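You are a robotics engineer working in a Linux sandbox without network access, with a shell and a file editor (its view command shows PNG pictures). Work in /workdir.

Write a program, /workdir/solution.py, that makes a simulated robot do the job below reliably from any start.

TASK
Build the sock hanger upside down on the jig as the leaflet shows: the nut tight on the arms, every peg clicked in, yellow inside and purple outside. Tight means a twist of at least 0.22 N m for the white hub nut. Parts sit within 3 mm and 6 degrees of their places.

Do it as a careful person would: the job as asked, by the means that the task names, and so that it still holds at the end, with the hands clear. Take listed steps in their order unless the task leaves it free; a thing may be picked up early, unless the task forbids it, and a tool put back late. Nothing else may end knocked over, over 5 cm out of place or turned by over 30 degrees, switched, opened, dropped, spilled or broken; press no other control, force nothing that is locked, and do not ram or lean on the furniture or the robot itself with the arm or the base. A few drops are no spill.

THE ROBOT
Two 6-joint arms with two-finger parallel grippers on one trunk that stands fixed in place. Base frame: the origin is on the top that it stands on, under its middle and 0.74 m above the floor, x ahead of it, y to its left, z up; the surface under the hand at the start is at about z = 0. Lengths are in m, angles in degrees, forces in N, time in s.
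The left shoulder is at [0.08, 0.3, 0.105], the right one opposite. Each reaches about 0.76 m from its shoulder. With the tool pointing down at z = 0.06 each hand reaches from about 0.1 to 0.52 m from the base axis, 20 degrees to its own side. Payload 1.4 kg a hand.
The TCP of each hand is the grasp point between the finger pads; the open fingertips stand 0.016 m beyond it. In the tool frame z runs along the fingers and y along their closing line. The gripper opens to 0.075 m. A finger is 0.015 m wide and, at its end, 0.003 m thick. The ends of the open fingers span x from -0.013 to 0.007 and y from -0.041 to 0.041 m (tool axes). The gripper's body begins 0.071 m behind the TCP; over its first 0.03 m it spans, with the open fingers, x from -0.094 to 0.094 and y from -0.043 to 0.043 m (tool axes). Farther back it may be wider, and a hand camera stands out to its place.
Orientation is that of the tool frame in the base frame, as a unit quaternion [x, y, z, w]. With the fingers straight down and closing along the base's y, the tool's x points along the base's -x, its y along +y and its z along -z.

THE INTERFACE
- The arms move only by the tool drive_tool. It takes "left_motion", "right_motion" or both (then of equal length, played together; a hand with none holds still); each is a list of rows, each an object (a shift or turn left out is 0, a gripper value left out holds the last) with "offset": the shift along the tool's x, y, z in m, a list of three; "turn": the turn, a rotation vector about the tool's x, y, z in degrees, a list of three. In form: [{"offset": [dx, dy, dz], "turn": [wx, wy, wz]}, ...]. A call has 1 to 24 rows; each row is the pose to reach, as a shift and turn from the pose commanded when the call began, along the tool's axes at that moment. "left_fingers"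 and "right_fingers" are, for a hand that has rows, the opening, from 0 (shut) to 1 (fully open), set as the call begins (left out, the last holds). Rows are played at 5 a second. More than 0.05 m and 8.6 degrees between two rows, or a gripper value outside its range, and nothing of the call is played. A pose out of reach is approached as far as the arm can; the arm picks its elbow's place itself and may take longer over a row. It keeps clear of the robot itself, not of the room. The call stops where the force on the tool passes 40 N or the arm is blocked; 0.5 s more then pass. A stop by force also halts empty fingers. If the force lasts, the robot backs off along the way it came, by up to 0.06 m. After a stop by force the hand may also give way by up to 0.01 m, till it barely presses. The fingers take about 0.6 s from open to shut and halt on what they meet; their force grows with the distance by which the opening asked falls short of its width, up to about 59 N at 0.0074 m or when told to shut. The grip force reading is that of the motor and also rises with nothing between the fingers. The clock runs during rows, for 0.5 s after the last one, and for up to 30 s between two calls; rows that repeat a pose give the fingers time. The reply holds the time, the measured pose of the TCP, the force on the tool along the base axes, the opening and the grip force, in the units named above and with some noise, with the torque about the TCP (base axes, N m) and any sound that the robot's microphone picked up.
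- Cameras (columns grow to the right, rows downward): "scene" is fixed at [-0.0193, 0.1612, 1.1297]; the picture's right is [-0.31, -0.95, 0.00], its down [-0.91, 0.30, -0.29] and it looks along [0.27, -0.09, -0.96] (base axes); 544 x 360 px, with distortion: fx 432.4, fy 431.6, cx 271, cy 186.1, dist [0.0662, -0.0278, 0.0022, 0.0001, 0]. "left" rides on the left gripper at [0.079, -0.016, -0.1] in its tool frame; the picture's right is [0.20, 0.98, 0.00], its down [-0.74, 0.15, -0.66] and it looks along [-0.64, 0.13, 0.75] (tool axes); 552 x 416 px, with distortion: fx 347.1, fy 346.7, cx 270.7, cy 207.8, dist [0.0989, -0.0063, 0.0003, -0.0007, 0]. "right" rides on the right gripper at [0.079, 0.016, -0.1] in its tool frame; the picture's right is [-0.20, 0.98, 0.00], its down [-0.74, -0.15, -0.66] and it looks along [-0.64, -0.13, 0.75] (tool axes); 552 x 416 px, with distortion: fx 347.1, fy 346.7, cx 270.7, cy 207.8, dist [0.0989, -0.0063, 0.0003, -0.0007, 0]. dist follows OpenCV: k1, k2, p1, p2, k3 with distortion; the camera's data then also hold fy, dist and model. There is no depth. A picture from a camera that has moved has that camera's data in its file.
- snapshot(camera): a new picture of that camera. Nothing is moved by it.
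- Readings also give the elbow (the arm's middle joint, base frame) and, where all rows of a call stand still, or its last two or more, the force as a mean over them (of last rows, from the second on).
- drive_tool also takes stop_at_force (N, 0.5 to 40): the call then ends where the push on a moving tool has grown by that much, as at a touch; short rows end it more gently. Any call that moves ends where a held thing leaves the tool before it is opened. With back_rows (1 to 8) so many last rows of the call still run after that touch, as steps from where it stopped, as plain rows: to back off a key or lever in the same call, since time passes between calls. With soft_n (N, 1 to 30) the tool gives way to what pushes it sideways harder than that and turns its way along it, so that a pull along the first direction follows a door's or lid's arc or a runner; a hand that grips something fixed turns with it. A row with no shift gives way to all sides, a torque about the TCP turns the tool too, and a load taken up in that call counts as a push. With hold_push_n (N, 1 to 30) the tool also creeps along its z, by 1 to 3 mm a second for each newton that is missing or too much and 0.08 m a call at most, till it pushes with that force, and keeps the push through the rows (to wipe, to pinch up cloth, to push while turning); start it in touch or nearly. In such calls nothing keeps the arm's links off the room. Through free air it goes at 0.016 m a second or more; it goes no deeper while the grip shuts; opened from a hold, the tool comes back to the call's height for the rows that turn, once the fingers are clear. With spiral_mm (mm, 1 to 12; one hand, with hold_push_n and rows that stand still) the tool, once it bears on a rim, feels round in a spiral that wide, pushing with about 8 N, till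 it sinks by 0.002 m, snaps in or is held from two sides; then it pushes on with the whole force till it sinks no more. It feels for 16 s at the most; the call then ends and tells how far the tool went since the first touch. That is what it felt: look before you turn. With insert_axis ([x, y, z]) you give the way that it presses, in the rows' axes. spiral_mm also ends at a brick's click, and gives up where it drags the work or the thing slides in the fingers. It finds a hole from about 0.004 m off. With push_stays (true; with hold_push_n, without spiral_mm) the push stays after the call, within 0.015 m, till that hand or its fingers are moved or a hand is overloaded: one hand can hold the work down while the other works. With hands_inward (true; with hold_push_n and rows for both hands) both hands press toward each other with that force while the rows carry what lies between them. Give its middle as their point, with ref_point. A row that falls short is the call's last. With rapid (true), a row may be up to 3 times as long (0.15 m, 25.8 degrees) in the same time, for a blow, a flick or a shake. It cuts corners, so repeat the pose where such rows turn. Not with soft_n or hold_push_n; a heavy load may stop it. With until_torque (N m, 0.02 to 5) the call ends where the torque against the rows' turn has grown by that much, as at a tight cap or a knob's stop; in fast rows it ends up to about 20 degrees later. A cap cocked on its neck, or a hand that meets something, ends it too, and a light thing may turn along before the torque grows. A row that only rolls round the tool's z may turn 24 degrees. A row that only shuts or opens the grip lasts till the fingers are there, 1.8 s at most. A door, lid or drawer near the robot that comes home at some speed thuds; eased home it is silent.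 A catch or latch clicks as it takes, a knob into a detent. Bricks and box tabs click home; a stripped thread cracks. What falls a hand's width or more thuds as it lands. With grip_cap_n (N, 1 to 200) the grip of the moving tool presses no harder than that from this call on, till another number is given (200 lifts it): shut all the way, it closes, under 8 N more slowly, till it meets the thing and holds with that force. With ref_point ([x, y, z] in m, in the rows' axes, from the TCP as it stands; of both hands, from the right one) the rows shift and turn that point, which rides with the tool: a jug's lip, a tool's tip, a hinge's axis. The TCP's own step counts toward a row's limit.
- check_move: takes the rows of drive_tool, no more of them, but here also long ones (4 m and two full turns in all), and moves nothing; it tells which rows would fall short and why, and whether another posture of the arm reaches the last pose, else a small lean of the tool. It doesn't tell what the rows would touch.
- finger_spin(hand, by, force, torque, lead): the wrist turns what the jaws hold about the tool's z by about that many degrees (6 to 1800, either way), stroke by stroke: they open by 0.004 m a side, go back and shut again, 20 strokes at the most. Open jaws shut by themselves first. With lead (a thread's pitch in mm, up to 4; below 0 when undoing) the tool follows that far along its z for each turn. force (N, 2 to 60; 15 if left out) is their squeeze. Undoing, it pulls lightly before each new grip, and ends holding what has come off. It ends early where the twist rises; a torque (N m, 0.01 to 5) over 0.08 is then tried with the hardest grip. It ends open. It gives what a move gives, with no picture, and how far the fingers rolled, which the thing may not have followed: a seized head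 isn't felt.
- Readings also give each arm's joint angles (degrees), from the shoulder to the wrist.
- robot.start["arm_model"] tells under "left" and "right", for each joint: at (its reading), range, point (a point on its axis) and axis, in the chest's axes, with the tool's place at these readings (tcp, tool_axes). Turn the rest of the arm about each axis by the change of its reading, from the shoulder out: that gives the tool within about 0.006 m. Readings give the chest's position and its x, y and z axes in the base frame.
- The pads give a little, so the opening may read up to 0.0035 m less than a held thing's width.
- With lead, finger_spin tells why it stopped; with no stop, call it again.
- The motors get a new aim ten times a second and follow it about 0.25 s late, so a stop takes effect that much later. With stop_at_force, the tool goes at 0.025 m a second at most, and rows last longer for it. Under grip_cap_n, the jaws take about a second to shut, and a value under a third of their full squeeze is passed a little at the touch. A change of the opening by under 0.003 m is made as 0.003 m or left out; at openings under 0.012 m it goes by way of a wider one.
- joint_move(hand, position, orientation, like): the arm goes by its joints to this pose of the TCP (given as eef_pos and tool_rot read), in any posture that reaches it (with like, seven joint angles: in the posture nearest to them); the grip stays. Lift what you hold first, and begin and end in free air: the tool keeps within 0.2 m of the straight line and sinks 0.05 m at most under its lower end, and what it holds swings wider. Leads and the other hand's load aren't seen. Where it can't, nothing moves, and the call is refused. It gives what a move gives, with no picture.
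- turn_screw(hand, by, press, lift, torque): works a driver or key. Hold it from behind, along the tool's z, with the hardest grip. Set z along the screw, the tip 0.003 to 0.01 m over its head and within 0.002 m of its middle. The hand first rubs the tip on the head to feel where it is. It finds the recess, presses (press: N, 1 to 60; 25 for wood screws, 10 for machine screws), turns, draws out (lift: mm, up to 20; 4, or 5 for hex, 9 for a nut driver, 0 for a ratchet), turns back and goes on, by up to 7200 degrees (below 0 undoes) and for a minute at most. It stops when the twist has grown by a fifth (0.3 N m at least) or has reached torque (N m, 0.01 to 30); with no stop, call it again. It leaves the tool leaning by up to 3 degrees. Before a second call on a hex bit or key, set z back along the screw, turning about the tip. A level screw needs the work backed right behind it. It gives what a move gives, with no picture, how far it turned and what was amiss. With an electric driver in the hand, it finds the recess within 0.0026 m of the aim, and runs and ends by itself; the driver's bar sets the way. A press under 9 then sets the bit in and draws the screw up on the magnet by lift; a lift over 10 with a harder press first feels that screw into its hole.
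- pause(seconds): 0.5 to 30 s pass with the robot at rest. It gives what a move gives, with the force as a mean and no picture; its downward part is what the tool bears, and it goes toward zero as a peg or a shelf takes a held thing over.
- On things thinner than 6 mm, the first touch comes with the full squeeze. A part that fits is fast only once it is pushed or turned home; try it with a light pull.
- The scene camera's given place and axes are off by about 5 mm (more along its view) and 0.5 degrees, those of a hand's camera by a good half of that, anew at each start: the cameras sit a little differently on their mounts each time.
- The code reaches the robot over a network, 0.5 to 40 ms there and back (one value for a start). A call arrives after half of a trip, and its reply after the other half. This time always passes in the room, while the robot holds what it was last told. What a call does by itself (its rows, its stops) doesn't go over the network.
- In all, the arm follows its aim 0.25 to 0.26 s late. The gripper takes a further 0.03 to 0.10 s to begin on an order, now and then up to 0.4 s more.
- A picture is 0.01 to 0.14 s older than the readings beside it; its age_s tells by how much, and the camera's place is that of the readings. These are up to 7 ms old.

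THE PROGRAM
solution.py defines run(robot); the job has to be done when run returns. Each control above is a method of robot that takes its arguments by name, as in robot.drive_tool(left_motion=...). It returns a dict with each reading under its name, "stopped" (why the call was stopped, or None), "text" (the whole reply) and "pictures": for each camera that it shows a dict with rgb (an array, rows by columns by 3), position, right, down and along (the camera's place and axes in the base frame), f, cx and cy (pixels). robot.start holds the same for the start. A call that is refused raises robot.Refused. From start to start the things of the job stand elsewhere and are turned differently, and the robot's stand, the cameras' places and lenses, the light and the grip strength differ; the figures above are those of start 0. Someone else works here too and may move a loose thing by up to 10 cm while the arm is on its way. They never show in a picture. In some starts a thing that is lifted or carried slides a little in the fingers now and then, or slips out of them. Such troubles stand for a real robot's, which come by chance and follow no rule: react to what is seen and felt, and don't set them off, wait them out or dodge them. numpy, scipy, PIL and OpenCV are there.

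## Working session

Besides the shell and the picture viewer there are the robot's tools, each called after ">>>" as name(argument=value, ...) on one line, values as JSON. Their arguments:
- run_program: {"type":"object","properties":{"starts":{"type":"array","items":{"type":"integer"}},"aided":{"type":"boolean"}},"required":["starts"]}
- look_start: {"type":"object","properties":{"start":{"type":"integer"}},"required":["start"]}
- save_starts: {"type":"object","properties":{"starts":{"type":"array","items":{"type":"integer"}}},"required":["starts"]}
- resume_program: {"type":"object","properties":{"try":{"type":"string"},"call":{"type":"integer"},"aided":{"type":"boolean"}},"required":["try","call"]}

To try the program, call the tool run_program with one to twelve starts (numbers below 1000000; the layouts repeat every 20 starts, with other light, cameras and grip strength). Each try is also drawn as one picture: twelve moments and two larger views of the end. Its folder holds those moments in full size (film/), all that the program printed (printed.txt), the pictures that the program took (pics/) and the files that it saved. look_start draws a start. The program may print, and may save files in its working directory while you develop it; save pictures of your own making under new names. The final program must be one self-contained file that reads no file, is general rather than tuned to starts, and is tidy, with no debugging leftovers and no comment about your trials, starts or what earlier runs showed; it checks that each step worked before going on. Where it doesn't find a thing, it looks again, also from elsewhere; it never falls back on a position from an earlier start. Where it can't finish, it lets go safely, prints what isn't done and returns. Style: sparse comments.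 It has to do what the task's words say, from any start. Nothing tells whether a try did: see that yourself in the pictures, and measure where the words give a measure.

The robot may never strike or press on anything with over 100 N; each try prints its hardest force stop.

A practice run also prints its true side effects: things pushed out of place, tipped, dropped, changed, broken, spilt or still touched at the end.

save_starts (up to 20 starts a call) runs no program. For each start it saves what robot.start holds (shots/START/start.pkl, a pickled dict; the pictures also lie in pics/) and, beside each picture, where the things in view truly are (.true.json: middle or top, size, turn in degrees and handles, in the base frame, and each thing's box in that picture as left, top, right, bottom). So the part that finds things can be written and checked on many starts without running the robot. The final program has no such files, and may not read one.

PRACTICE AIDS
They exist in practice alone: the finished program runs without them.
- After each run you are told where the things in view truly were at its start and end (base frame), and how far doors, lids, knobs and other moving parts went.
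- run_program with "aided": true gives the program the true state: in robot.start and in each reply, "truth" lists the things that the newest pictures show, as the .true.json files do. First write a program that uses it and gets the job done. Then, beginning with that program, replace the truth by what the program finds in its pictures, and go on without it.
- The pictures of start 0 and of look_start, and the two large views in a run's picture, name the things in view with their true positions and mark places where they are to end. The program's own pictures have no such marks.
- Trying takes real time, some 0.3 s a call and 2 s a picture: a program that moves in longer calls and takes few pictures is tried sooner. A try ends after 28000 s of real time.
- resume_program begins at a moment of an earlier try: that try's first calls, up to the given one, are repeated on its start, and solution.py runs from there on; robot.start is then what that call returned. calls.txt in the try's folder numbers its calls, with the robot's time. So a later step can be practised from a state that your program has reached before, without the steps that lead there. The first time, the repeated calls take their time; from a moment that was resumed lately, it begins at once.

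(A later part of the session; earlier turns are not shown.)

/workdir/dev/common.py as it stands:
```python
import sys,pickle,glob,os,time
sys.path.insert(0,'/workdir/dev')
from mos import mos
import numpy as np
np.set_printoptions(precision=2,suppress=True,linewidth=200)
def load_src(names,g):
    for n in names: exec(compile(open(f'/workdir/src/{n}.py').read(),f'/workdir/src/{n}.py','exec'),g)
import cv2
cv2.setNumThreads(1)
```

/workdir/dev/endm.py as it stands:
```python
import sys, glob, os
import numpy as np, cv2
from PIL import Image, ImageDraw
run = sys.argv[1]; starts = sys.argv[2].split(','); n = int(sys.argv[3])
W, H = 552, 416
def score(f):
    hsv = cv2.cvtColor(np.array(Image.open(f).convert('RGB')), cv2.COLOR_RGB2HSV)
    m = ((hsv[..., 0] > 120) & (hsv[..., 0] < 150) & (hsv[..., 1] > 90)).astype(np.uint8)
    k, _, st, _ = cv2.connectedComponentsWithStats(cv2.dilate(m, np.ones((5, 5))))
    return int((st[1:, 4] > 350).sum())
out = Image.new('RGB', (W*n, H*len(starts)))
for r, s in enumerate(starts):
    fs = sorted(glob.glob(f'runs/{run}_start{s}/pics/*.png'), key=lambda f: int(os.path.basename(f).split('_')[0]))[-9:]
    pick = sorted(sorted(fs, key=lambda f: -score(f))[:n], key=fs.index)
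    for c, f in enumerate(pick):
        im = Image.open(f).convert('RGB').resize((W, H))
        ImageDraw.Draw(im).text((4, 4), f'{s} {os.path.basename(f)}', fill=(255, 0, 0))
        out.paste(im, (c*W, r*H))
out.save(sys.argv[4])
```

```bash
cd /workdir; md5sum solution.py final_f.py; python3 dev/endm.py 064 336,339,346 3 v/end_a.png; python3 dev/endm.py 064 349,353,354 3 v/end_b.png; cat runs/06[1-4]_start*/printed.txt | sort | uniq -c; sed -n 1,30p dev/tl.py
```

```text
4c944ef6352717f7af4e9fcc3581559b  solution.py
4c944ef6352717f7af4e9fcc3581559b  final_f.py
      2 The sock hanger is built, true to 0.8 mm.
      1 The sock hanger is built, true to 1.0 mm.
      2 The sock hanger is built, true to 1.1 mm.
      1 The sock hanger is built, true to 1.2 mm.
      4 The sock hanger is built, true to 1.3 mm.
      2 The sock hanger is built, true to 1.4 mm.
      3 The sock hanger is built, true to 1.5 mm.
      2 The sock hanger is built, true to 1.6 mm.
      2 The sock hanger is built, true to 1.7 mm.
      2 The sock hanger is built, true to 1.8 mm.
      2 The sock hanger is built, true to 2.0 mm.
      1 The sock hanger is built, true to 2.1 mm.
import sys,json,glob,os,numpy as np
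d=sorted(glob.glob(f'/workdir/runs/*_start{sys.argv[1]}'))[-1] if ':' not in sys.argv[1] else '/workdir/runs/%s_start%s'%tuple(sys.argv[1].split(':'))
a,b=int(sys.argv[2]),int(sys.argv[3])
L=[l.split() for l in open(d+'/calls.txt')]
t0=0;out=''
P=sorted((f for f in glob.glob(d+'/pics/*.json') if '/000_' not in f),key=lambda f:int(os.path.basename(f).split('_')[0]))
PIC=dict(zip([int(l[0]) for l in L if l[3]=='snapshot'],P))
def tcp(f,side):
    j=json.load(open(f)); C=np.eye(4); C[:3,:3]=np.array([j['right'],j['down'],j['along']]).T; C[:3,3]=j['position']
    s=1 if side=='left' else -1
    M=np.eye(4); M[:3,:3]=np.array([[.2*s,.98,0],[-.74,.15*s,-.66],[-.64,.13*s,.75]]).T; M[:3,3]=(.079,-.016*s,-.1)
    return C@np.linalg.inv(M)
for l in L:
    n,t,name=int(l[0]),float(l[1]),l[3]
    if a<=n<=b:
        if name=='snapshot':
            f=[PIC[n]]
            if f:
                side=f[0].split('_')[-1][:-5]; T=tcp(f[0],side)
                out+=f' [{n} {side[0]} %d,%d,%d]\n'%tuple(T[:3,3]*1000)
            else: out+=' S?'
        else: out+=(' %.1f'%(t-t0) if name=='drive_tool' else ' J' if t-t0<1.1 else ' J%.1f'%(t-t0))+' '.join(l[4:])
    t0=t
print(out.replace('\n',''))
```

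View /workdir/v/end_a.png

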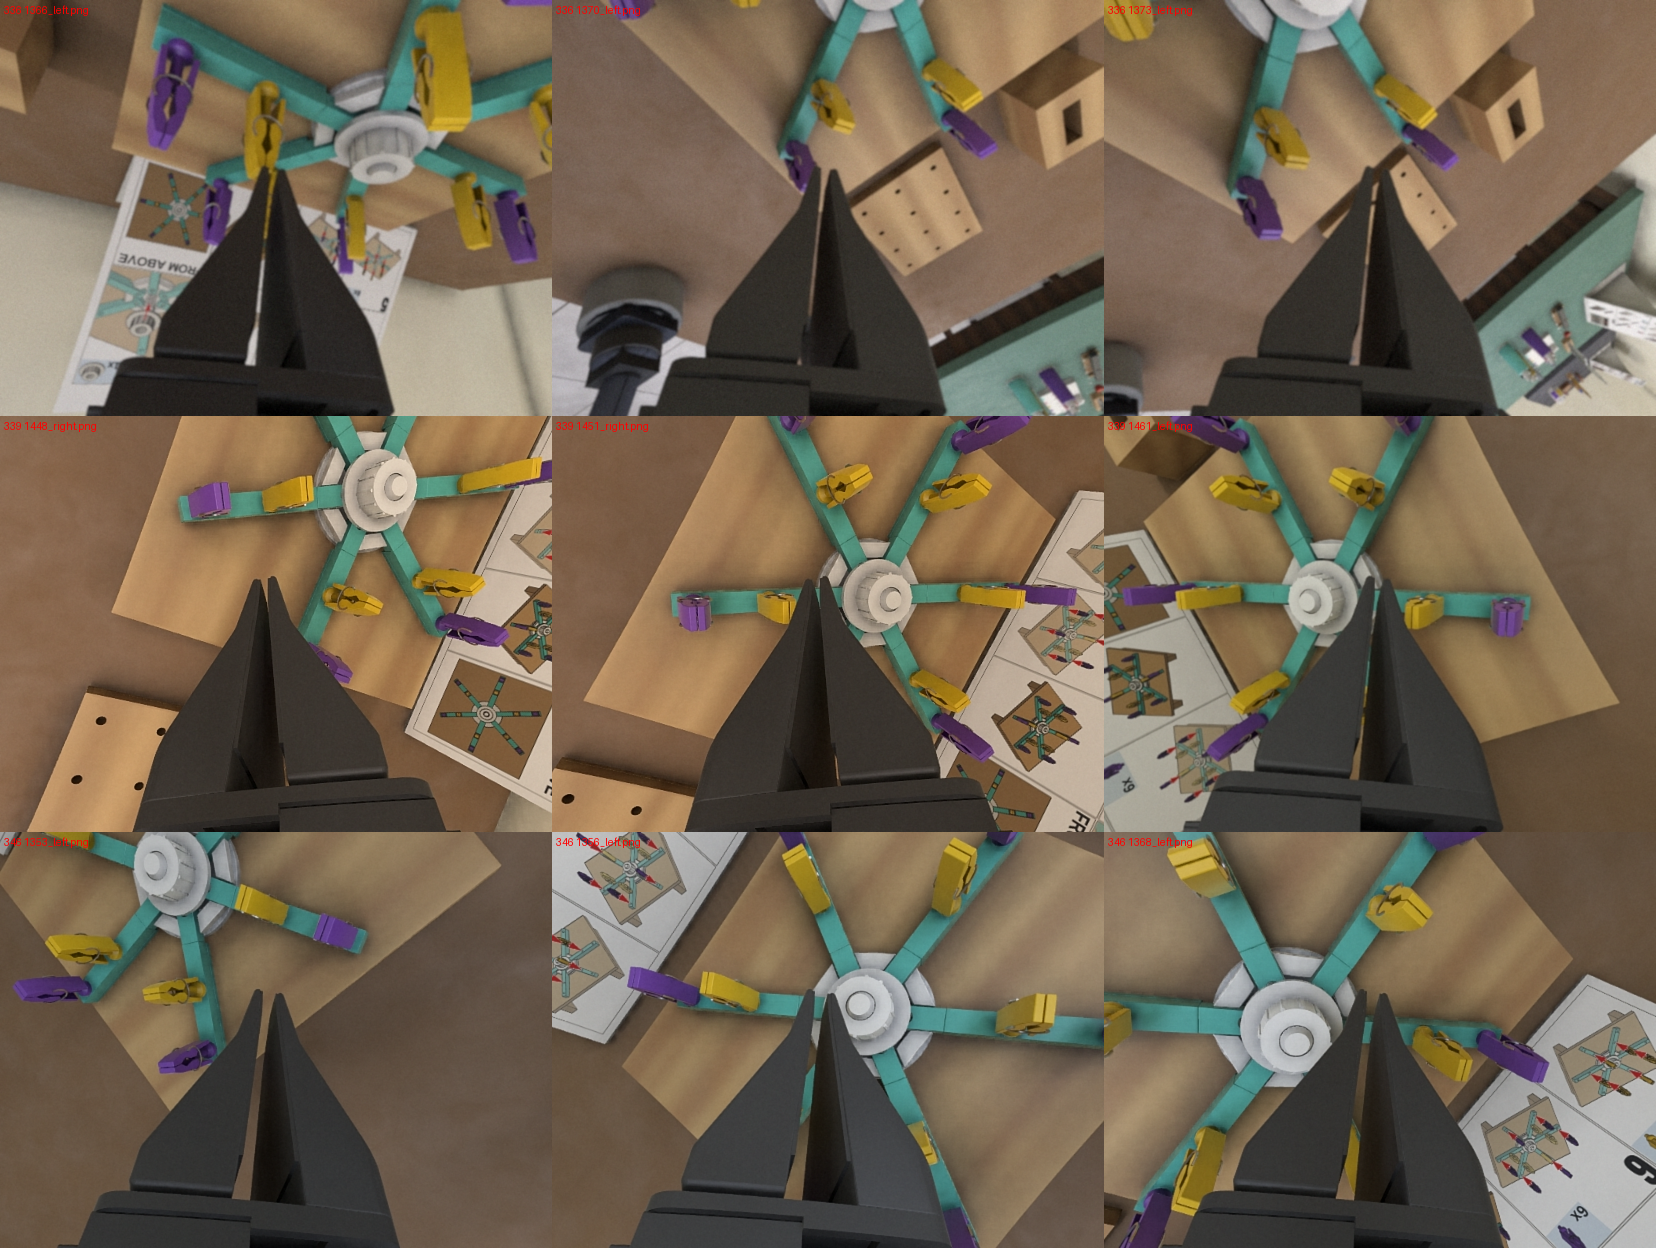

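View /workdir/v/end_b.png

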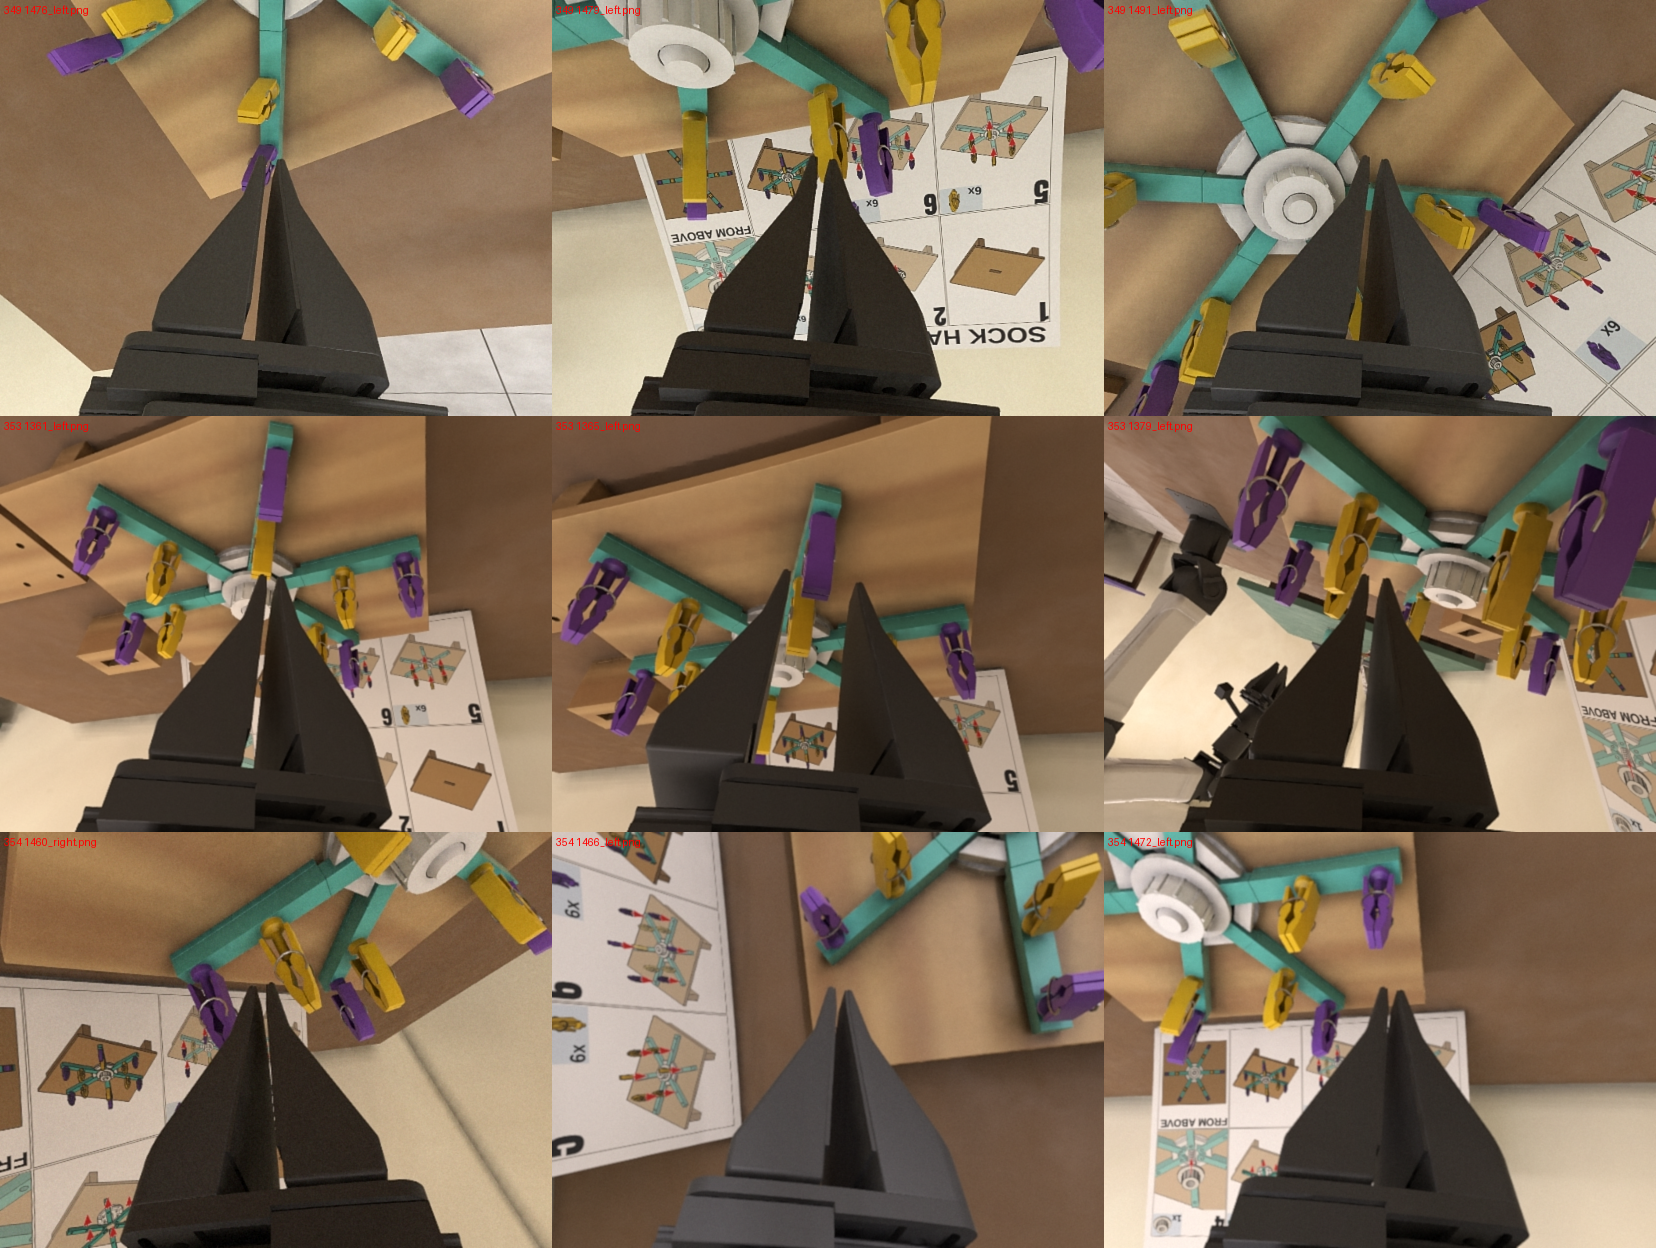

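```bash
cd /workdir && sed -n 2266,2300p solution.py; echo ...; sed -n 2674,2850p solution.py
```

```text
# ----------------------------------------------------------------- the job

GRIP_PLAY = spread(0.6, 0.3, 0.6, 0.5, 2, 0.5)
SEAT_PLAY = {HUB: spread(0.4, 0.4, 0.1, 0.2, 0.2, 1), ARM: spread(0.4, 0.4, 0.1, 0.4, 0.2, 1.5),
             NUT: spread(0.3, 0.3, 3, 1, 1, 1), PEG: spread(0.3, 0.3, 0.2, 1, 1, 3)}
RELEASE_PLAY = spread(0.7, 0.7, 1.2, 0.4, 1.5, 2)
SWING, TWIST = spread(0.1, 0.1, 0, 0, 0, 1.2), spread(0, 0, 0, 0, 0, 2.5)
ENTERED = {HUB: 0.004, ARM: 0.0028, NUT: 0.007, PEG: 0.0025}
MOUTH = 0.003, 0.0086  # how high a peg stands that is in its hole but not clicked in
TAPS = [0 * UP] * 2 + [0.002 * direction(yaw) for yaw in (0, 180, 60, 240, 120, 300)]
DRAG_FORCE, CLICK_FORCES = 3, np.arange(3, 34, 1.5).reshape(-1, 3)
NUT_START, PITCH, NUT_GAPE = 0.027, 0.002, 0.046
TIGHT = 0.5  # N m as read, which includes up to 0.15 of joint friction
FULL_GRIP, LIGHT_GRIP = 200, 14
STRAIGHT, HUB_PLAY, TWISTED = 0.6, 1.5, 3.0


class Builder:
    def __init__(self, robot):
        self.world = World(Belief())
        self.hands = left, right = [Hand(robot, self.world, side) for side in SIDE]
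        left.other, right.other = right, left
        self.lookout = Lookout(self.world, self.hands)
        self.look, self.sight = self.lookout.look, self.lookout.sight
        self.tight = False
        self.spring_back, self.hub_share = 0.4, 1.0

    def approach(self, part, hand, grasp):
        """Bring the open fingers up to a part, and return the pose at which they are to shut."""
        planned = part.pose

        def tool(back):
            if part.known and not differ(part.pose, planned, 0.008, 6):
                T = part.pose @ grasp.entry @ pose(None, (0, 0, -back))
                if Room(hand, [part]).pose_clearance(T, grasp.opening) > -0.002:
...
    @contextlib.contextmanager
    def holding(self, peg):
        """Hold a mounted peg lightly for a while; gives the hand and its pose."""
        move = Planner(self.hands, peg).plan([Seat(peg, np.eye(4), 0.0, True)])
        if move is None:
            raise Setback(f"a {peg} can't be reached")
        hand, grasp = move.hand, move.grasp
        aim = self.approach(peg, hand, grasp)
        try:
            hand.slide(aim, 0.005)
            hand.settle(aim, 0.001)
            hand.set_fingers(0.0, rows=4, grip_cap_n=LIGHT_GRIP)
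            yield hand, aim
        finally:
            self.world.hub.loosen(SEAT_PLAY[HUB])
            peg.loosen(TWIST)
            hand.set_fingers(grasp.opening)
            hand.back_off()

    def steer(self, peg, hub_skew, arm_skew):
        """Take an outer peg and swing it until the hub and its arm stand at these angles."""
        hub, arm = self.world.hub, peg.parent
        with self.holding(peg) as (hand, aim):
            goal = spun(aim, UP, arm_skew - self.skew(arm), arm.pose[:3, 3])
            goal = spun(goal, UP, hub_skew - self.skew(hub), hub.pose[:3, 3])
            way = arm.pose[:3, 1] * np.sign(arm.pose[:3, 1] @ (goal - aim)[:3, 3])
            for _ in range(8):
                left = way @ (goal - hand.pose)[:3, 3]
                if left < 0.0002:
                    break
                aim = pose(goal[:3, :3], aim[:3, 3] + way * np.clip(left, 0.001, 0.0025))
                hand.trace([aim])
            hand.slide(hand.pose)

    def untwist(self, peg):
        """Measure a peg that may stand twisted in its hole, and turn it into line with its arm."""
        for _ in range(3):
            doubt = math.degrees(math.sqrt(self.world.belief.relative(peg, peg.parent)[1][5, 5]))
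            if abs(self.skew(peg)) + 1.5 * doubt < TWISTED:
                break
            peg.loosen(TWIST / 4)
            self.sight(peg)
            if abs(self.skew(peg)) < TWISTED:
                break
            with contextlib.suppress(Setback), self.holding(peg) as (hand, aim):
                hand.slide(spun(aim, UP, -self.skew(peg), peg.pose[:3, 3]))
                self.seat(peg, peg.seat)
            self.gauge(peg.parent)

    def straighten(self, pegs):
        """Swing the pegs' arms into line with the hub, learning how far to aim past that.

        An arm springs back a little, and the hub may turn through its play before the arm gives.
        """
        hub = self.world.hub
        for peg, attempt in itertools.product(pegs, range(3)):
            skew, before = self.skew(peg.parent), self.skew(hub)
            if abs(skew) > STRAIGHT + 0.15 * attempt:
                way = -np.sign(skew)
                play = max(HUB_PLAY - way * before, 0)
                with contextlib.suppress(Setback):
                    self.steer(peg, before + way * play * self.hub_share, way * self.spring_back)
                    beyond, turned = way * self.gauge(peg.parent), way * (self.skew(hub) - before)
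                    self.spring_back = np.clip(self.spring_back - 0.5 * beyond, -0.5, 1.5)
                    self.hub_share += (np.clip(1.2 * turned, 0, play) - self.hub_share * play) / 3.5

    def square(self, pegs):
        """Turn the whole star into line with the jig."""
        for peg in pegs[:3]:
            own, total = self.strays()
            if abs(total.min() + total.max()) < 1.2:
                break
            best = -math.degrees((own.min() + own.max()) / 2 / (PIN_RADIUS + PEG_HOLES["purple"]))
            with contextlib.suppress(Setback):
                self.steer(peg, best, self.skew(peg.parent))
            self.gauge(peg.parent)

    def inspect(self):
        """Gauge all arms, and tell whether every peg is still in its hole."""
        world = self.world
        for peg in world.pegs:
            peg.seen_in = None
        for arm in world.arms:
            self.gauge(arm)
        for peg in world.pegs:
            if not (peg.seen_in or self.sight(peg)):
                views = (self.lookout.look_at(peg.centre, 0.02, peg) for _ in range(3))
                covers = [view and world.cover(view, peg) for view in views]
                if sum(cover is not None and cover < 0.25 for cover in covers) > 1:
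                    world.lose(peg)
        return all(peg.seat for peg in world.pegs)

    def align(self):
        """Bring arms and pegs into line; False if a peg turns out to be missing."""
        outer = [peg for peg in self.world.pegs if peg.colour == "purple"]
        for limit in (1.6, 2.0, 2.3, 2.6):
            if not self.inspect():
                return False
            for peg in self.world.pegs:
                self.untwist(peg)
            if abs(self.strays()).max() < limit:
                return True
            self.straighten(outer)
            self.square(sorted(outer, key=lambda peg: abs(self.skew(peg.parent))))
        return self.inspect()

    def mount(self, parts, places):
        for _ in range(3):
            self.fill(parts, places)
            if self.recheck(parts):
                return
        self.fill(parts, places)

    def build(self):
        world = self.world
        self.lookout.survey()
        self.lookout.calibrate()
        # Tightening turns the hub to the end of its play, so it is set down halfway there.
        self.fill([world.hub], [[Seat(world.jig, flat(0, 0, JIG_TOP / 1000, yaw - 0.7), 0.058, True)
                                 for yaw in (0, 180)]])
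        self.mount(world.arms, [
            [Seat(world.hub, flat(*direction(yaw) * PIN_RADIUS / 1000, yaw), 0.009, True)]
            for yaw in range(0, 360, 60)])
        self.fill([world.nut], [[Seat(world.hub, flat(0, 0, NUT_START, yaw), 0.014, True)
                                 for yaw in range(0, 360, 15)]])
        for attempt in itertools.count(1):
            try:
                if not self.tight:
                    self.screw()
                break
            except Setback:
                if attempt > 2:
                    raise
        for part in (world.hub, *world.arms):
            part.loosen(SEAT_PLAY[part.kind])
        for _ in range(3):
            for colour, x in PEG_HOLES.items():
                self.fill([peg for peg in world.pegs if peg.colour == colour], [
                    [Seat(arm, flat(x / 1000, 0, ARM_HEIGHT / 1000, yaw), STEM / 1000, True)
                     for yaw in (0, 180)] for arm in world.arms])
            if self.align():
                break

    def withdraw(self):
        """Put down whatever is held and take the hands away."""
        for hand in self.hands * 3:
            with contextlib.suppress(Setback):
                if hand.load and (move := Planner(self.hands, hand.load).unload()):
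                    self.set_down(hand.load, hand, move.seat)
                hand.park()

    def undone(self):
        faults = [f"{part} not mounted" for part in self.world.parts if not part.seat]
        if self.tight:
            faults += ["arm out of line"] * sum(abs(self.strays()).max(0) > 3)
            faults += [f"{peg} twisted" for peg in self.world.pegs
                       if peg.seat and abs(self.skew(peg)) > 6]
        else:
            faults.append("nut not tight")
        return [f"{faults.count(fault)} x {fault}" for fault in dict.fromkeys(faults)]


def run(robot):
    builder = Builder(robot)
    try:
        builder.build()
    except (Setback, ValueError) as trouble:
        print(f"Stopped: {trouble}.")
    finally:
        builder.withdraw()
    if undone := builder.undone():
        print(f"Not done: {', '.join(undone)}.")
    else:
        print(f"The sock hanger is built, true to {abs(builder.strays()).max():.1f} mm.")
```

```bash
cd /workdir; cat dev/off.py; cat dev/final.sh; cat dev/mk.sh; ls dev
```

```text
# offline helpers on the real sources
from common import *
import json
NOTES=[]
def note(*a): NOTES.append(a)
DEV={}
load_src([n for n in 'kin shape models vision world motion plan look task'.split() if os.path.exists(f'/workdir/src/{n}.py')],globals())
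def draw(w,view,scale=1.0,things=None):
    im=cv2.resize(np.uint8(view.image.clip(0,255))[...,::-1],None,fx=scale,fy=scale,interpolation=cv2.INTER_CUBIC)
    for t in (things or w.present()+view.hand.parts[:2]):
        e=w.edges(view,t,t.pose)
        for u in view.project(apply(t.pose,e.points)): cv2.circle(im,tuple((((u+.5)*scale-.5)*16).astype(int).tolist()),13,(0,0,255),-1,cv2.LINE_AA,4)
    return im
def truths(L):
    tr={}
    for e in L:
        for t in (e.get('truth') or e['r'].get('truth') or []): tr[(t['name'],tuple(t['centre']))]=t
    return list(tr.values())
def load_views(path,tags=None):
    L=pickle.load(open(path,'rb')); b=Belief(); H={h:Linkage(b,h) for h in SIDE}; w=World(b); H['left'].other,H['right'].other=H['right'],H['left']; views=[]; NOTES.clear()
    for e in L:
        for h in H: H[h].read(e['r'])
        if e['kind']=='start': views+=[View(e['r']['pictures'][h],H[h]) for h in H]
        if e['kind']=='snap' and (not tags or e['tag'] in tags): views.append(View(e['pic'],H[e['h']]))
    views.sort(key=lambda v:v.hand.side); return L,H,w,views
def table_frame(st):
    tr=json.load(open(f'/workdir/shots/{st%20}/pics/000_scene.true.json'))['things']
    p0=[t for t in tr if 'yellow' in t['name']][0]; c=p0['centre'][:2] if st%20!=5 else (.177,-.14)
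    return flat(*c,0,p0['yaw']+90)@flat(0.048,-0.075,0,0)
def shownotes(views,start=0,skip=()):
    last=None
    for n in NOTES[start:]:
        if n[0] in('fit','found') and str(n[2])[-3:] not in skip:
            if n[1] is not last: print('\n',views.index(n[1]),end=': '); last=n[1]
            print(f"{str(n[2])[:3]} {n[3].score*100:.0f} r{n[5]:.0f} x{n[6]:.0f}" if n[0]=='fit' else 'NEW',end='|')
    print()
def rundir(a):
    a=str(a)
    return sorted(glob.glob(f'/workdir/runs/*{a.split(":")[0]}_start{a.split(":")[1]}' if ':' in a else f'/workdir/runs/*_start{a}'))[-1]
def loadlog(a): return pickle.load(open(rundir(a)+'/log.pkl','rb'))
class FakeRobot:
    Refused=KeyError
    def __init__(s,r): s.start=r
def unpack(p): return dict(p,rgb=cv2.imdecode(p['rgb'],1))
def restore(L,k):
    """world, hand and view as they were after snapshot k"""
    e=L[k]; side=e['kw']['camera']; r=next(x['r'] for x in L[k::-1] if 'r' in x and 'clock' in x['r'] and side+'_eef_pos' in x['r'])
    w=World(Belief()); H=[Hand(FakeRobot(r),w,s) for s in SIDE]; H[0].other,H[1].other=H[1],H[0]; h=H[side=='right']; st=e.get('state')
    if st:
        w.belief.cov*=1e-4
        if 'hands' in st:
            for g,(er,pl,cl) in zip(H,st['hands']): g.errors=er.copy(); g.parent.local=pl; g.camera.local=cl; g.correct(np.zeros(24))
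        h.parent.local=st['tool']@inv(h.local); h.camera.local=inv(st['tool'])@st['cam']
        for i,T in st['things'].items(): w.things[i].put(T,spread(.5,.5,.5,.5,.5,.5))
        if h.posture.opening>.005 and r[side+'_grip_force']>3: h.load=min((p for p in w.parts if p.known),key=lambda p:np.linalg.norm(p.centre-h.pose[:3,3])); h.load.hand_to(h)
    return w,h,View(unpack(e['r']['pictures'][side]),h)
def synth(st):
    """world of a layout from the truth and the offline survey"""
    D=pickle.load(open(f'/workdir/worlds/{st}.pkl','rb')); r=pickle.load(open(f'/workdir/shots/{st}/start.pkl','rb'))
    w=World(Belief()); H=[Hand(FakeRobot(r),w,s) for s in SIDE]; H[0].other,H[1].other=H[1],H[0]; B=table_frame(st)
    for k,T in D['things'].items(): w.things[k].put(T,spread(.5,.5,.5,.5,.5,.5))
    w.block.lay(B@flat(.17,.07,0,-90),1,1)
    tr=json.load(open(f'/workdir/shots/{st}/pics/000_scene.true.json'))['things']+D['truth']; A={}
    for t in tr:
        if t['name']=='hanger arm': A.setdefault((t['yaw'],round(t['centre'][0]*4),round(t['centre'][1]*4)),t)
        if 'nut' in t['name']: w.nut.lay(flat(*t['centre'][:2],0,0),1,1)
    for t in A.values():
        m=[a for a in w.arms if not a.known]
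        if m and all(np.linalg.norm(a.centre-t['centre'])>.03 and abs(wrap(heading(a.pose[:3,0])-t['yaw']))>1.5 for a in w.arms if a.known): m[0].lay(flat(*t['centre'][:2],0,t['yaw'])@ARM.rests[0],1,1)
    t=[t for t in tr if t['name']=='hanger hub'][0]
    if not w.hub.known or st==13:
        R=HUB.rests[0 if t['centre'][2]<.035 else 2]; w.hub.lay(flat(*t['centre'][:2],0,t['yaw'])@R,1,1)
    return w,H
def topmap(w,s=700,extra=()):
    im=np.full((int(1.0*s),int(1.3*s),3),255,np.uint8); px=lambda p:np.int32(np.stack([(.75-p[...,1])*s,(.92-p[...,0])*s],-1))
    for y in (-.3,.3):
        for r in (.042,.4,.5,.6,.7): cv2.circle(im,px(np.array([.06,y])).tolist(),int(r*s),(200,200,200),1)
    for sh,T in [(t.kind.shape,t.pose) for t in w.present()]+list(extra):
        for so in sh.solids: cv2.polylines(im,[cv2.convexHull(px(apply(T,so.reshape(-1,3))))],True,(0,0,0),1)
    return im
def builder(L,k):
    """the Builder as dumped after call k"""
    import zlib; src=open('/workdir/dev/rec.py').read(); g=dict(globals(),zlib=zlib); exec(src[src.index('def undump'):src.index('RESUME = ')],g)
    r=next(x['r'] for x in L[k::-1] if 'r' in x and 'left_eef_pos' in x['r']); b=Builder(FakeRobot(r)); g['undump'](b,L[k]['dump']); return b
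def scatter(panels,bad,size=520):
    ims=[]
    for name,x,y in panels:
        im=np.full((size,size,3),255,np.uint8); f=lambda v,a:20+(v-a.min())/(np.ptp(a)+1e-9)*(size-40)
        for u,v,b in zip(f(x,x),size-f(y,y),bad): cv2.circle(im,(int(u),int(v)),3,(0,0,255) if b else (0,160,0),-1)
        cv2.putText(im,f'{name} x {x.min():.0f}..{x.max():.0f} y {y.min():.0f}..{y.max():.0f}',(5,14),0,.5,(0,0,0),1); cv2.rectangle(im,(0,0),(size-1,size-1),0,1); ims.append(im)
    cv2.imwrite('/workdir/v/a.png',np.hstack(ims))
#!/bin/bash
cd /workdir; cat src/{kin,shape,models,vision,world,motion,plan,look,task}.py | grep -v '# DEV$' > solution.py; python3 -B -c "import solution"; python3 -B dev/lint.py; md5sum solution.py
#!/bin/bash
# mk.sh [extra files]: dev build
cd /workdir; cat src/{kin,shape,models,vision,world,motion,plan,look}.py "$@" dev/rec.py > solution.py; python3 -B -c "import solution"
c1.py
c10.py
c11.py
c12.py
c13.py
c2.py
c3.py
c4.py
c5.py
c6.py
c7.py
c8.py
c9.py
c_.py
cams.pkl
common.py
d1.py
d2.py
e1.py
e10.py
e11.py
e20.py
e21.py
e22.py
e23.py
e24.py
e25.py
e26.py
e27.py
e28.py
e30.py
e31.py
e32.py
e9.py
e_.py
ed.py
endm.py
final.sh
fingers.pkl
fs.py
g1.py
g2.py
g3.py
g4.py
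g5.py
g6.py
g7.py
geo.py
h1.py
h2.py
h3.py
hb.py
hb2.py
hd.py
hl.sh
hubdrill.sh
hubposes.pkl
hv.py
id1.py
id2.py
id3.py
id4.py
id5.py
id6.py
id7.py
ih.py
k1.py
k2.py
k3.py
k4.py
k5.py
kin_old.py
lint.py
m0.py
m1.py
mem.py
mk.sh
mos.py
n1.py
off.py
p1.py
p2.py
p3.py
p4.py
p5.py
par.json
par.sh
pk.py
plan_sidepush.py
pv.py
q1.py
q2.py
q3.pkl
q3.py
q4.py
q5.py
q6.py
q7.py
q8.py
q9.py
r1.py
r10.py
r11.py
r12.py
r13.py
r14.py
r15.py
r16.py
r17.py
r18.py
r19.py
r2.py
r20.py
r21.py
r22.py
r23.py
r24.py
r25.py
r26.py
r27.py
r3.py
r30.py
r31.py
r32.py
r4.py
r5.py
r6.py
r7.py
r8.py
r9.py
rec.py
res.py
rp.py
s1.py
s2.py
s3.py
s4.py
s5.py
shape_old.py
st1.py
sum.py
sum.sh
sv.py
t1.py
t2.py
t3.py
t4.py
t5.py
task_v1.py
tl.py
tq.py
tr.sh
two.sh
u1.py
u2.py
w1.py
x1.py
x2.py
x3.py
x4.py
x5.py
x6.py
x7.py
x8.py
x9.py
x_arms.py
x_fake.py
x_guard.py
x_hand.py
x_hub.py
x_nut.py
x_relax.py
x_roll.py
x_sing.py
xlib.py
```

```bash
cd /workdir && cat dev/rp.py; echo ------; cat dev/r32.py; echo ------; cat dev/u1.py; echo -----; cat dev/u2.py; echo ----
```

```text
# replay the pictures of a tidy run through World
from off import *
np.set_printoptions(precision=3,suppress=True,linewidth=200)
def tidy(a):
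    d=rundir(a); C=[l.split() for l in open(d+'/calls.txt')]
    P=sorted((f for f in glob.glob(d+'/pics/*.png') if '/000_' not in f),key=lambda f:int(os.path.basename(f).split('_')[0]))
    PIC=dict(zip([int(l[0]) for l in C if l[3]=='snapshot'],P)); PIC[-1]=d+'/pics/000_left.png'; PIC[0]=d+'/pics/000_right.png'
    w=World(Belief()); r=pickle.load(open('/workdir/shots/0/start.pkl','rb')); H=[Hand(FakeRobot(r),w,s) for s in SIDE]; H[0].other,H[1].other=H[1],H[0]
    def view(n,opening):
        j=json.load(open(PIC[n][:-4]+'.json')); j['rgb']=cv2.imread(PIC[n])[...,::-1]; h=H['right' in PIC[n]]
        T=pose(Rotation.from_matrix(np.array([j['right'],j['down'],j['along']]).T).as_matrix(),j['position'])@inv(CAMERA_MOUNT[h.side])
        q=inverse(h.side,T)[0]; h.take(Posture(q,h.slack_at(q),opening)); return View(j,h)
    return w,H,PIC,view
if __name__=='__main__':
    w,H,PIC,view=tidy('034:120'); ns=sorted(PIC)
    views=[view(n,.075 if n<=0 else .004) for n in ns[:24]]
    w.survey(sorted(views,key=lambda v:v.hand.side)); print([str(t) for t in w.things if not t.known])
    for n in ns[24:]:
        if n>120: break
        w.update(view(n,.004 if n<116 else .03))
    print([str(t) for t in w.things if not t.known]); B=table_frame(0)@flat(.17,.07,0,-90); print(B[:3,3],w.block.known and (w.block.pose[:3,3],heading(w.block.pose[:3,0])))
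    h=H[1]; view(126,.015); q0=h.posture.joints; loc=inv(shifted(h.pose,-.012*UP))@w.hub.pose; view(129,.015); q1=h.posture.joints
    for q in np.linspace(q0,q1,16):
        T=h.links(q)[0]; p=apply(T@loc,HUB.shape.probes); print(T[:3,3],'%.3f'%p[:,2].min(),'block %.0f'%(1000*BLOCK.shape.distance(apply(inv(B),p)).min()),'pegs %.0f'%(1000*min(PEG.shape.distance(apply(inv(g.pose),p)).min() for g in w.pegs if g.known)))
------
from rp import *
w,H,PIC,view=tidy(sys.argv[1]); ns=sorted(PIC)
views=[view(n,.075 if n<=0 else .004) for n in ns[:24]]
w.survey(views)
for n in ns[24:]:
    if n>105: break
    w.update(view(n,.004))
w.hub.put(w.jig.pose@flat(0,0,.07,0),SEAT_PLAY[HUB],parent=w.jig); w.nut.put(w.hub.pose@flat(0,0,.015,0),SEAT_PLAY[NUT],parent=w.hub); w.hub.seat=w.nut.seat=1
for k,(a,yaw) in enumerate(zip(w.arms,range(0,360,60))):
    a.put(w.hub.pose@flat(*direction(yaw)*PIN_RADIUS/1000,yaw),SEAT_PLAY[ARM],parent=w.hub); a.seat=1
    for p,x in ((w.pegs[k],.056),(w.pegs[6+k],.102)): p.put(a.pose@flat(x,0,.015,0),SEAT_PLAY[PEG],parent=a); p.seat=1; p.seen_in=None
for n in ns:
    if int(sys.argv[2])<=n<=int(sys.argv[3]):
        v=view(n,.004); w.update(v)
        print(n,' '.join('%s%3s'%('*' if p.seen_in is v else ' ','-' if (c:=w.cover(v,p)) is None else int(100*c)) for p in w.pegs))
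print([bool(p.seen_in) for p in w.pegs])
------
from off import *
for a in ('029:60','029:62','029:65','029:66','029:67','029:69','030:103'):
    L=loadlog(a); k=max(i for i,e in enumerate(L) if 'dump' in e); b=builder(L,k); w=b.world
    f=lambda:np.round([1000*math.hypot(*apply(x.pose-w.hub.seat.pose@x.seat.local,(.102,0,0))[:2]) for x in w.arms],1)
    before=f(); st=[e['state'] for e in L if 'state' in e][-1]['things']
    for t in (w.jig,w.hub,*w.arms): T=st[w.things.index(t)]; t.local=inv(t.parent.pose)@T if t.parent else T
    print(a,before,f(),b.undone(),(w.hub.local[:2,3]*1000).round(1))
-----
from off import *
np.set_printoptions(precision=1,suppress=True,linewidth=200)
a=sys.argv[1]; st=int(a.split(':')[1]); L=loadlog(a); k0=max(i for i,e in enumerate(L) if 'dump' in e); b=builder(L,k0); w=b.world
J=table_frame(st)@flat(.065,.315,0,0); print('jig',J[:2,3]*1000,'est',w.jig.pose[:2,3]*1000,heading(w.jig.pose[:3,0]))
def lat(p,J):
    q=apply(inv(J),p)[:2]*1000; n=round((heading(q)-30)/60); d=direction(30+60*n)[:2]; return n%6,d[0]*q[1]-d[1]*q[0]
for k in range(k0,len(L)):
    if 'state' not in L[k]: continue
    tr=L[k]['r']['truth']; S=L[k]['state']['things']; T=np.full(6,np.nan); E=T.copy()
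    for t in tr:
        if 'purple' in t['name']: n,v=lat(t['centre'],J); T[n]=v
    Je=S[0]@flat(0,0,0,90 if heading((inv(J)@S[0])[:3,0])<0 else -90)
    for i in range(1,7): n,v=lat(apply(S[i],(.102,0,0)),Je); E[n]=v
    h=[(apply(inv(J),t['centre'])[:2]*1000,t['yaw']) for t in tr if t['name']=='hanger hub']
    print(k,'true',T,'est',E,'hub',h and h[0],apply(inv(Je),S[8][:3,3])[:2]*1000,round(wrap(heading((inv(S[0])@S[8])[:3,0]),60),1))
----
```

```bash
cd /workdir && ls runs/*/log.pkl | tail -40 | tr '\n' ' '; echo; sed -n 1,200p dev/rec.py | cut -c1-220
```

```text
runs/021_start3/log.pkl runs/022_start0/log.pkl runs/023_start5/log.pkl runs/026_start21/log.pkl runs/031_start102/log.pkl runs/031_start106/log.pkl runs/031_start109/log.pkl runs/031_start112/log.pkl runs/031_start115/log.pkl runs/032_start102/log.pkl runs/032_start106/log.pkl runs/032_start109/log.pkl runs/032_start115/log.pkl runs/039_start120/log.pkl runs/040_start120/log.pkl runs/042_start146/log.pkl runs/043_start146/log.pkl runs/044_start146/log.pkl runs/045_start146/log.pkl runs/046_start146/log.pkl runs/048_start202/log.pkl runs/048_start204/log.pkl runs/048_start208/log.pkl runs/048_start213/log.pkl runs/048_start219/log.pkl runs/050_start225/log.pkl runs/050_start233/log.pkl runs/056_start313/log.pkl runs/057_start400/log.pkl runs/057_start404/log.pkl runs/057_start407/log.pkl runs/057_start412/log.pkl runs/057_start413/log.pkl runs/057_start418/log.pkl runs/060_start401/log.pkl runs/060_start404/log.pkl runs/060_start407/log.pkl runs/060_start411/log.pkl runs/060_start413/log.pkl runs/060_start419/log.pkl 


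# ---- DEV recorder
import pickle, time, sys, traceback, zlib
np.set_printoptions(precision=2, suppress=True, linewidth=200)
LOG = []; TXT = []; DEV = {}
def say(*a):
    TXT.append(f"[{len(LOG)-1}] " + ' '.join(str(x) if not isinstance(x, float) else f'{x:.4g}' for x in a))
def note(kind, *a):
    if kind == 'fit':
        v, t, fit, share, doubt, x = a
        DEV.setdefault('fits', []).append(f"{str(t)[:3]}{'*' if t is getattr(v.hand,'load',0) else ''} {fit.score*100:.0f} s{share*100:.0f} r{doubt:.0f} x{x:.0f}")
    elif kind == 'play':
        h, trouble = a; r = h.reply; s = h.side
        LOG[-1]['cmd'] = h.command; LOG[-1]['q'] = h.posture.joints
        extra = {k: v for k, v in r.items() if not k.startswith(('left_', 'right_', 'chest')) and 'joints allow' not in k and k not in ('clock', 'text', 'pictures', 'stopped', 'truth')}
        say('  ', s[0], r['clock'], 'tcp', h.pose[:3, 3] * 1e3, 'lag', (forward(s, h.command)[:3, 3] - r[s + '_eef_pos']) * 1e3, 'F', r.get(s + '_mean force', r[s + '_ft_force']), 'M', r[s + '_moment'], 'w', r[s + '_grip
    elif kind == 'look':
        v = a[0]; w = v.hand.world; b = inv(v.camera)
        LOG[-1]['state'] = dict(cam=v.camera, tool=v.hand.pose, opening=v.posture.opening, things={k: t.pose for k, t in enumerate(w.things) if t.known}, hands=[(h.errors.copy(), h.parent.local, h.camera.local) for h in 
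        f = DEV.pop('fits', []); pg = [x for x in f if x[:4] in ('yel ', 'pur ')]; ok = [x for x in pg if int(x.split()[1]) > 60 and int(x.split('x')[-1]) < 20]
        say('  look', '|'.join(x for x in f if x not in ok)[-420:], f'+{len(ok)}pegs')
    elif kind == 'move':
        dump(); p, m = a
        if DROPS and m.hand.load and DEV.setdefault('drops', 0) < 4 and DEV['rng'].random() < DROPS[p.kind.name]: DEV['drops'] += 1; DEV['drop'] = m.hand.side
        say('PUT ' if m.hand.load else 'PICK', p, p.centre, m.hand.side, 'cost', float(m.cost), 'w', m.grasp.width, 'at', apply(m.grasp.tool, PAD) * 1e3, 'lean', round(angle((p.pose @ m.grasp.tool)[:3, 2], -UP)), round(a
    elif kind == 'drag':
        dump(); say('DRAG', *a)
    elif kind == 'mark':
        dump(); say('MARK')
    elif kind == 'settle':
        TXT[-1] += f' settle {a[0]}'
    elif kind == 'setback':
        dump(); say('SETBACK', a[0], [f.name for f in traceback.extract_tb(a[0].__traceback__)][1:])
    elif kind == 'found':
        say('  found', a[1], a[1].centre)
    else:
        say(kind, *a)
ATTRS = 'local errors posture command exact clearest share last_place'.split()
def dump():
    b = DEV['builder']; w = b.world; N = w.belief.nodes; ix = lambda n: None if n is None else N.index(n)
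    LOG[-1]['dump'] = zlib.compress(pickle.dumps(dict(cov=w.belief.cov, former=w.former_places, tight=b.tight, seats={ix(p): (ix(p.seat.holder), *p.seat[1:]) for p in w.parts if p.seat}, traces={k: np.float16(v) for k, v
def undump(b, blob):
    D = pickle.loads(zlib.decompress(blob)); w = b.world; N = w.belief.nodes; w.former_places = D['former']; w.traces = {k: np.float64(v) for k, v in D['traces'].items()}
    for n, (A, p, l) in zip(N, D['nodes']):
        for a, v in A.items(): setattr(n, a, Posture(*v) if a == 'posture' else v)
        n.parent = None if p is None else N[p]
        if l is not None: n.load = N[l]
    for h in b.hands: h.take(h.posture)
    b.tight = D.get('tight')
    for k, s in D.get('seats', {}).items(): N[k].seat = Seat(N[s[0]], *s[1:])
    w.belief.cov = D['cov']
RESUME = None
CAP = 4000
DROPS = None
if RESUME:
    Lookout.survey = lambda s: undump(DEV['builder'], __import__('base64').b64decode(RESUME[min(RESUME, key=lambda c: abs(c - LOG[0]['r']['clock']))])); Lookout.calibrate = lambda s: None
class Rec:
    def __init__(s, robot):
        s.robot = robot; s.start = robot.pause(seconds=.5) if RESUME else robot.start; s.Refused = robot.Refused
        DEV['rng'] = np.random.default_rng(int(abs(sum(s.start['left_eef_pos']) * 1e4)))
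        LOG.append(dict(call='start', r=s.pack(s.start)))
    def pack(s, r):
        r = dict(r); r['pictures'] = {k: dict(p, rgb=cv2.imencode('.png', p['rgb'])[1]) for k, p in (r.get('pictures') or {}).items()}
        return r
    def __getattr__(s, name):
        def f(**kw):
            side = DEV.get('drop')
            if side and side + '_motion' in kw:
                del DEV['drop']; rows = kw[side + '_motion']; n = DEV['rng'].integers(1, len(rows) + 1); still = [{}] * 2
                s.robot.drive_tool(**{side + '_motion': rows[:n]}); w = DEV['builder'].hands[side == 'right'].posture.opening
                s.robot.drive_tool(**{side + '_motion': still, side + '_fingers': min(1, (w + .012) / .075)})
                r = s.robot.drive_tool(**{side + '_motion': still * 2, side + '_fingers': 0.}); r['stopped'] = 'DROP'; LOG.append(dict(call=name, kw=kw, r=s.pack(r))); say('DROPPED', n, len(rows), r[side + '_eef_pos'], r
            try: r = getattr(s.robot, name)(**kw)
            except s.Refused as e:
                LOG.append(dict(call=name, kw=kw, refused=str(e))); say('REFUSED', e); raise
            LOG.append(dict(call=name, kw=kw, r=s.pack(r)))
            if r.get('clock', 0) > LOG[0]['r']['clock'] + CAP or time.process_time() > 900: raise KeyboardInterrupt('dev cap')
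            if len(LOG) % 20 == 0: open('trace.txt', 'w').write('\n'.join(TXT) + '\n')
            return r
        return f
_run = run
def run(robot):
    t0 = time.process_time()
    try: _run(Rec(robot))
    except BaseException as e: say(traceback.format_exc()); print('EXC', repr(e), [f.name for f in traceback.extract_tb(e.__traceback__)][-3:])
    print('cpu', round(time.process_time() - t0))
    pickle.dump(LOG, open('log.pkl', 'wb')); open('trace.txt', 'w').write('\n'.join(TXT) + '\n')
```

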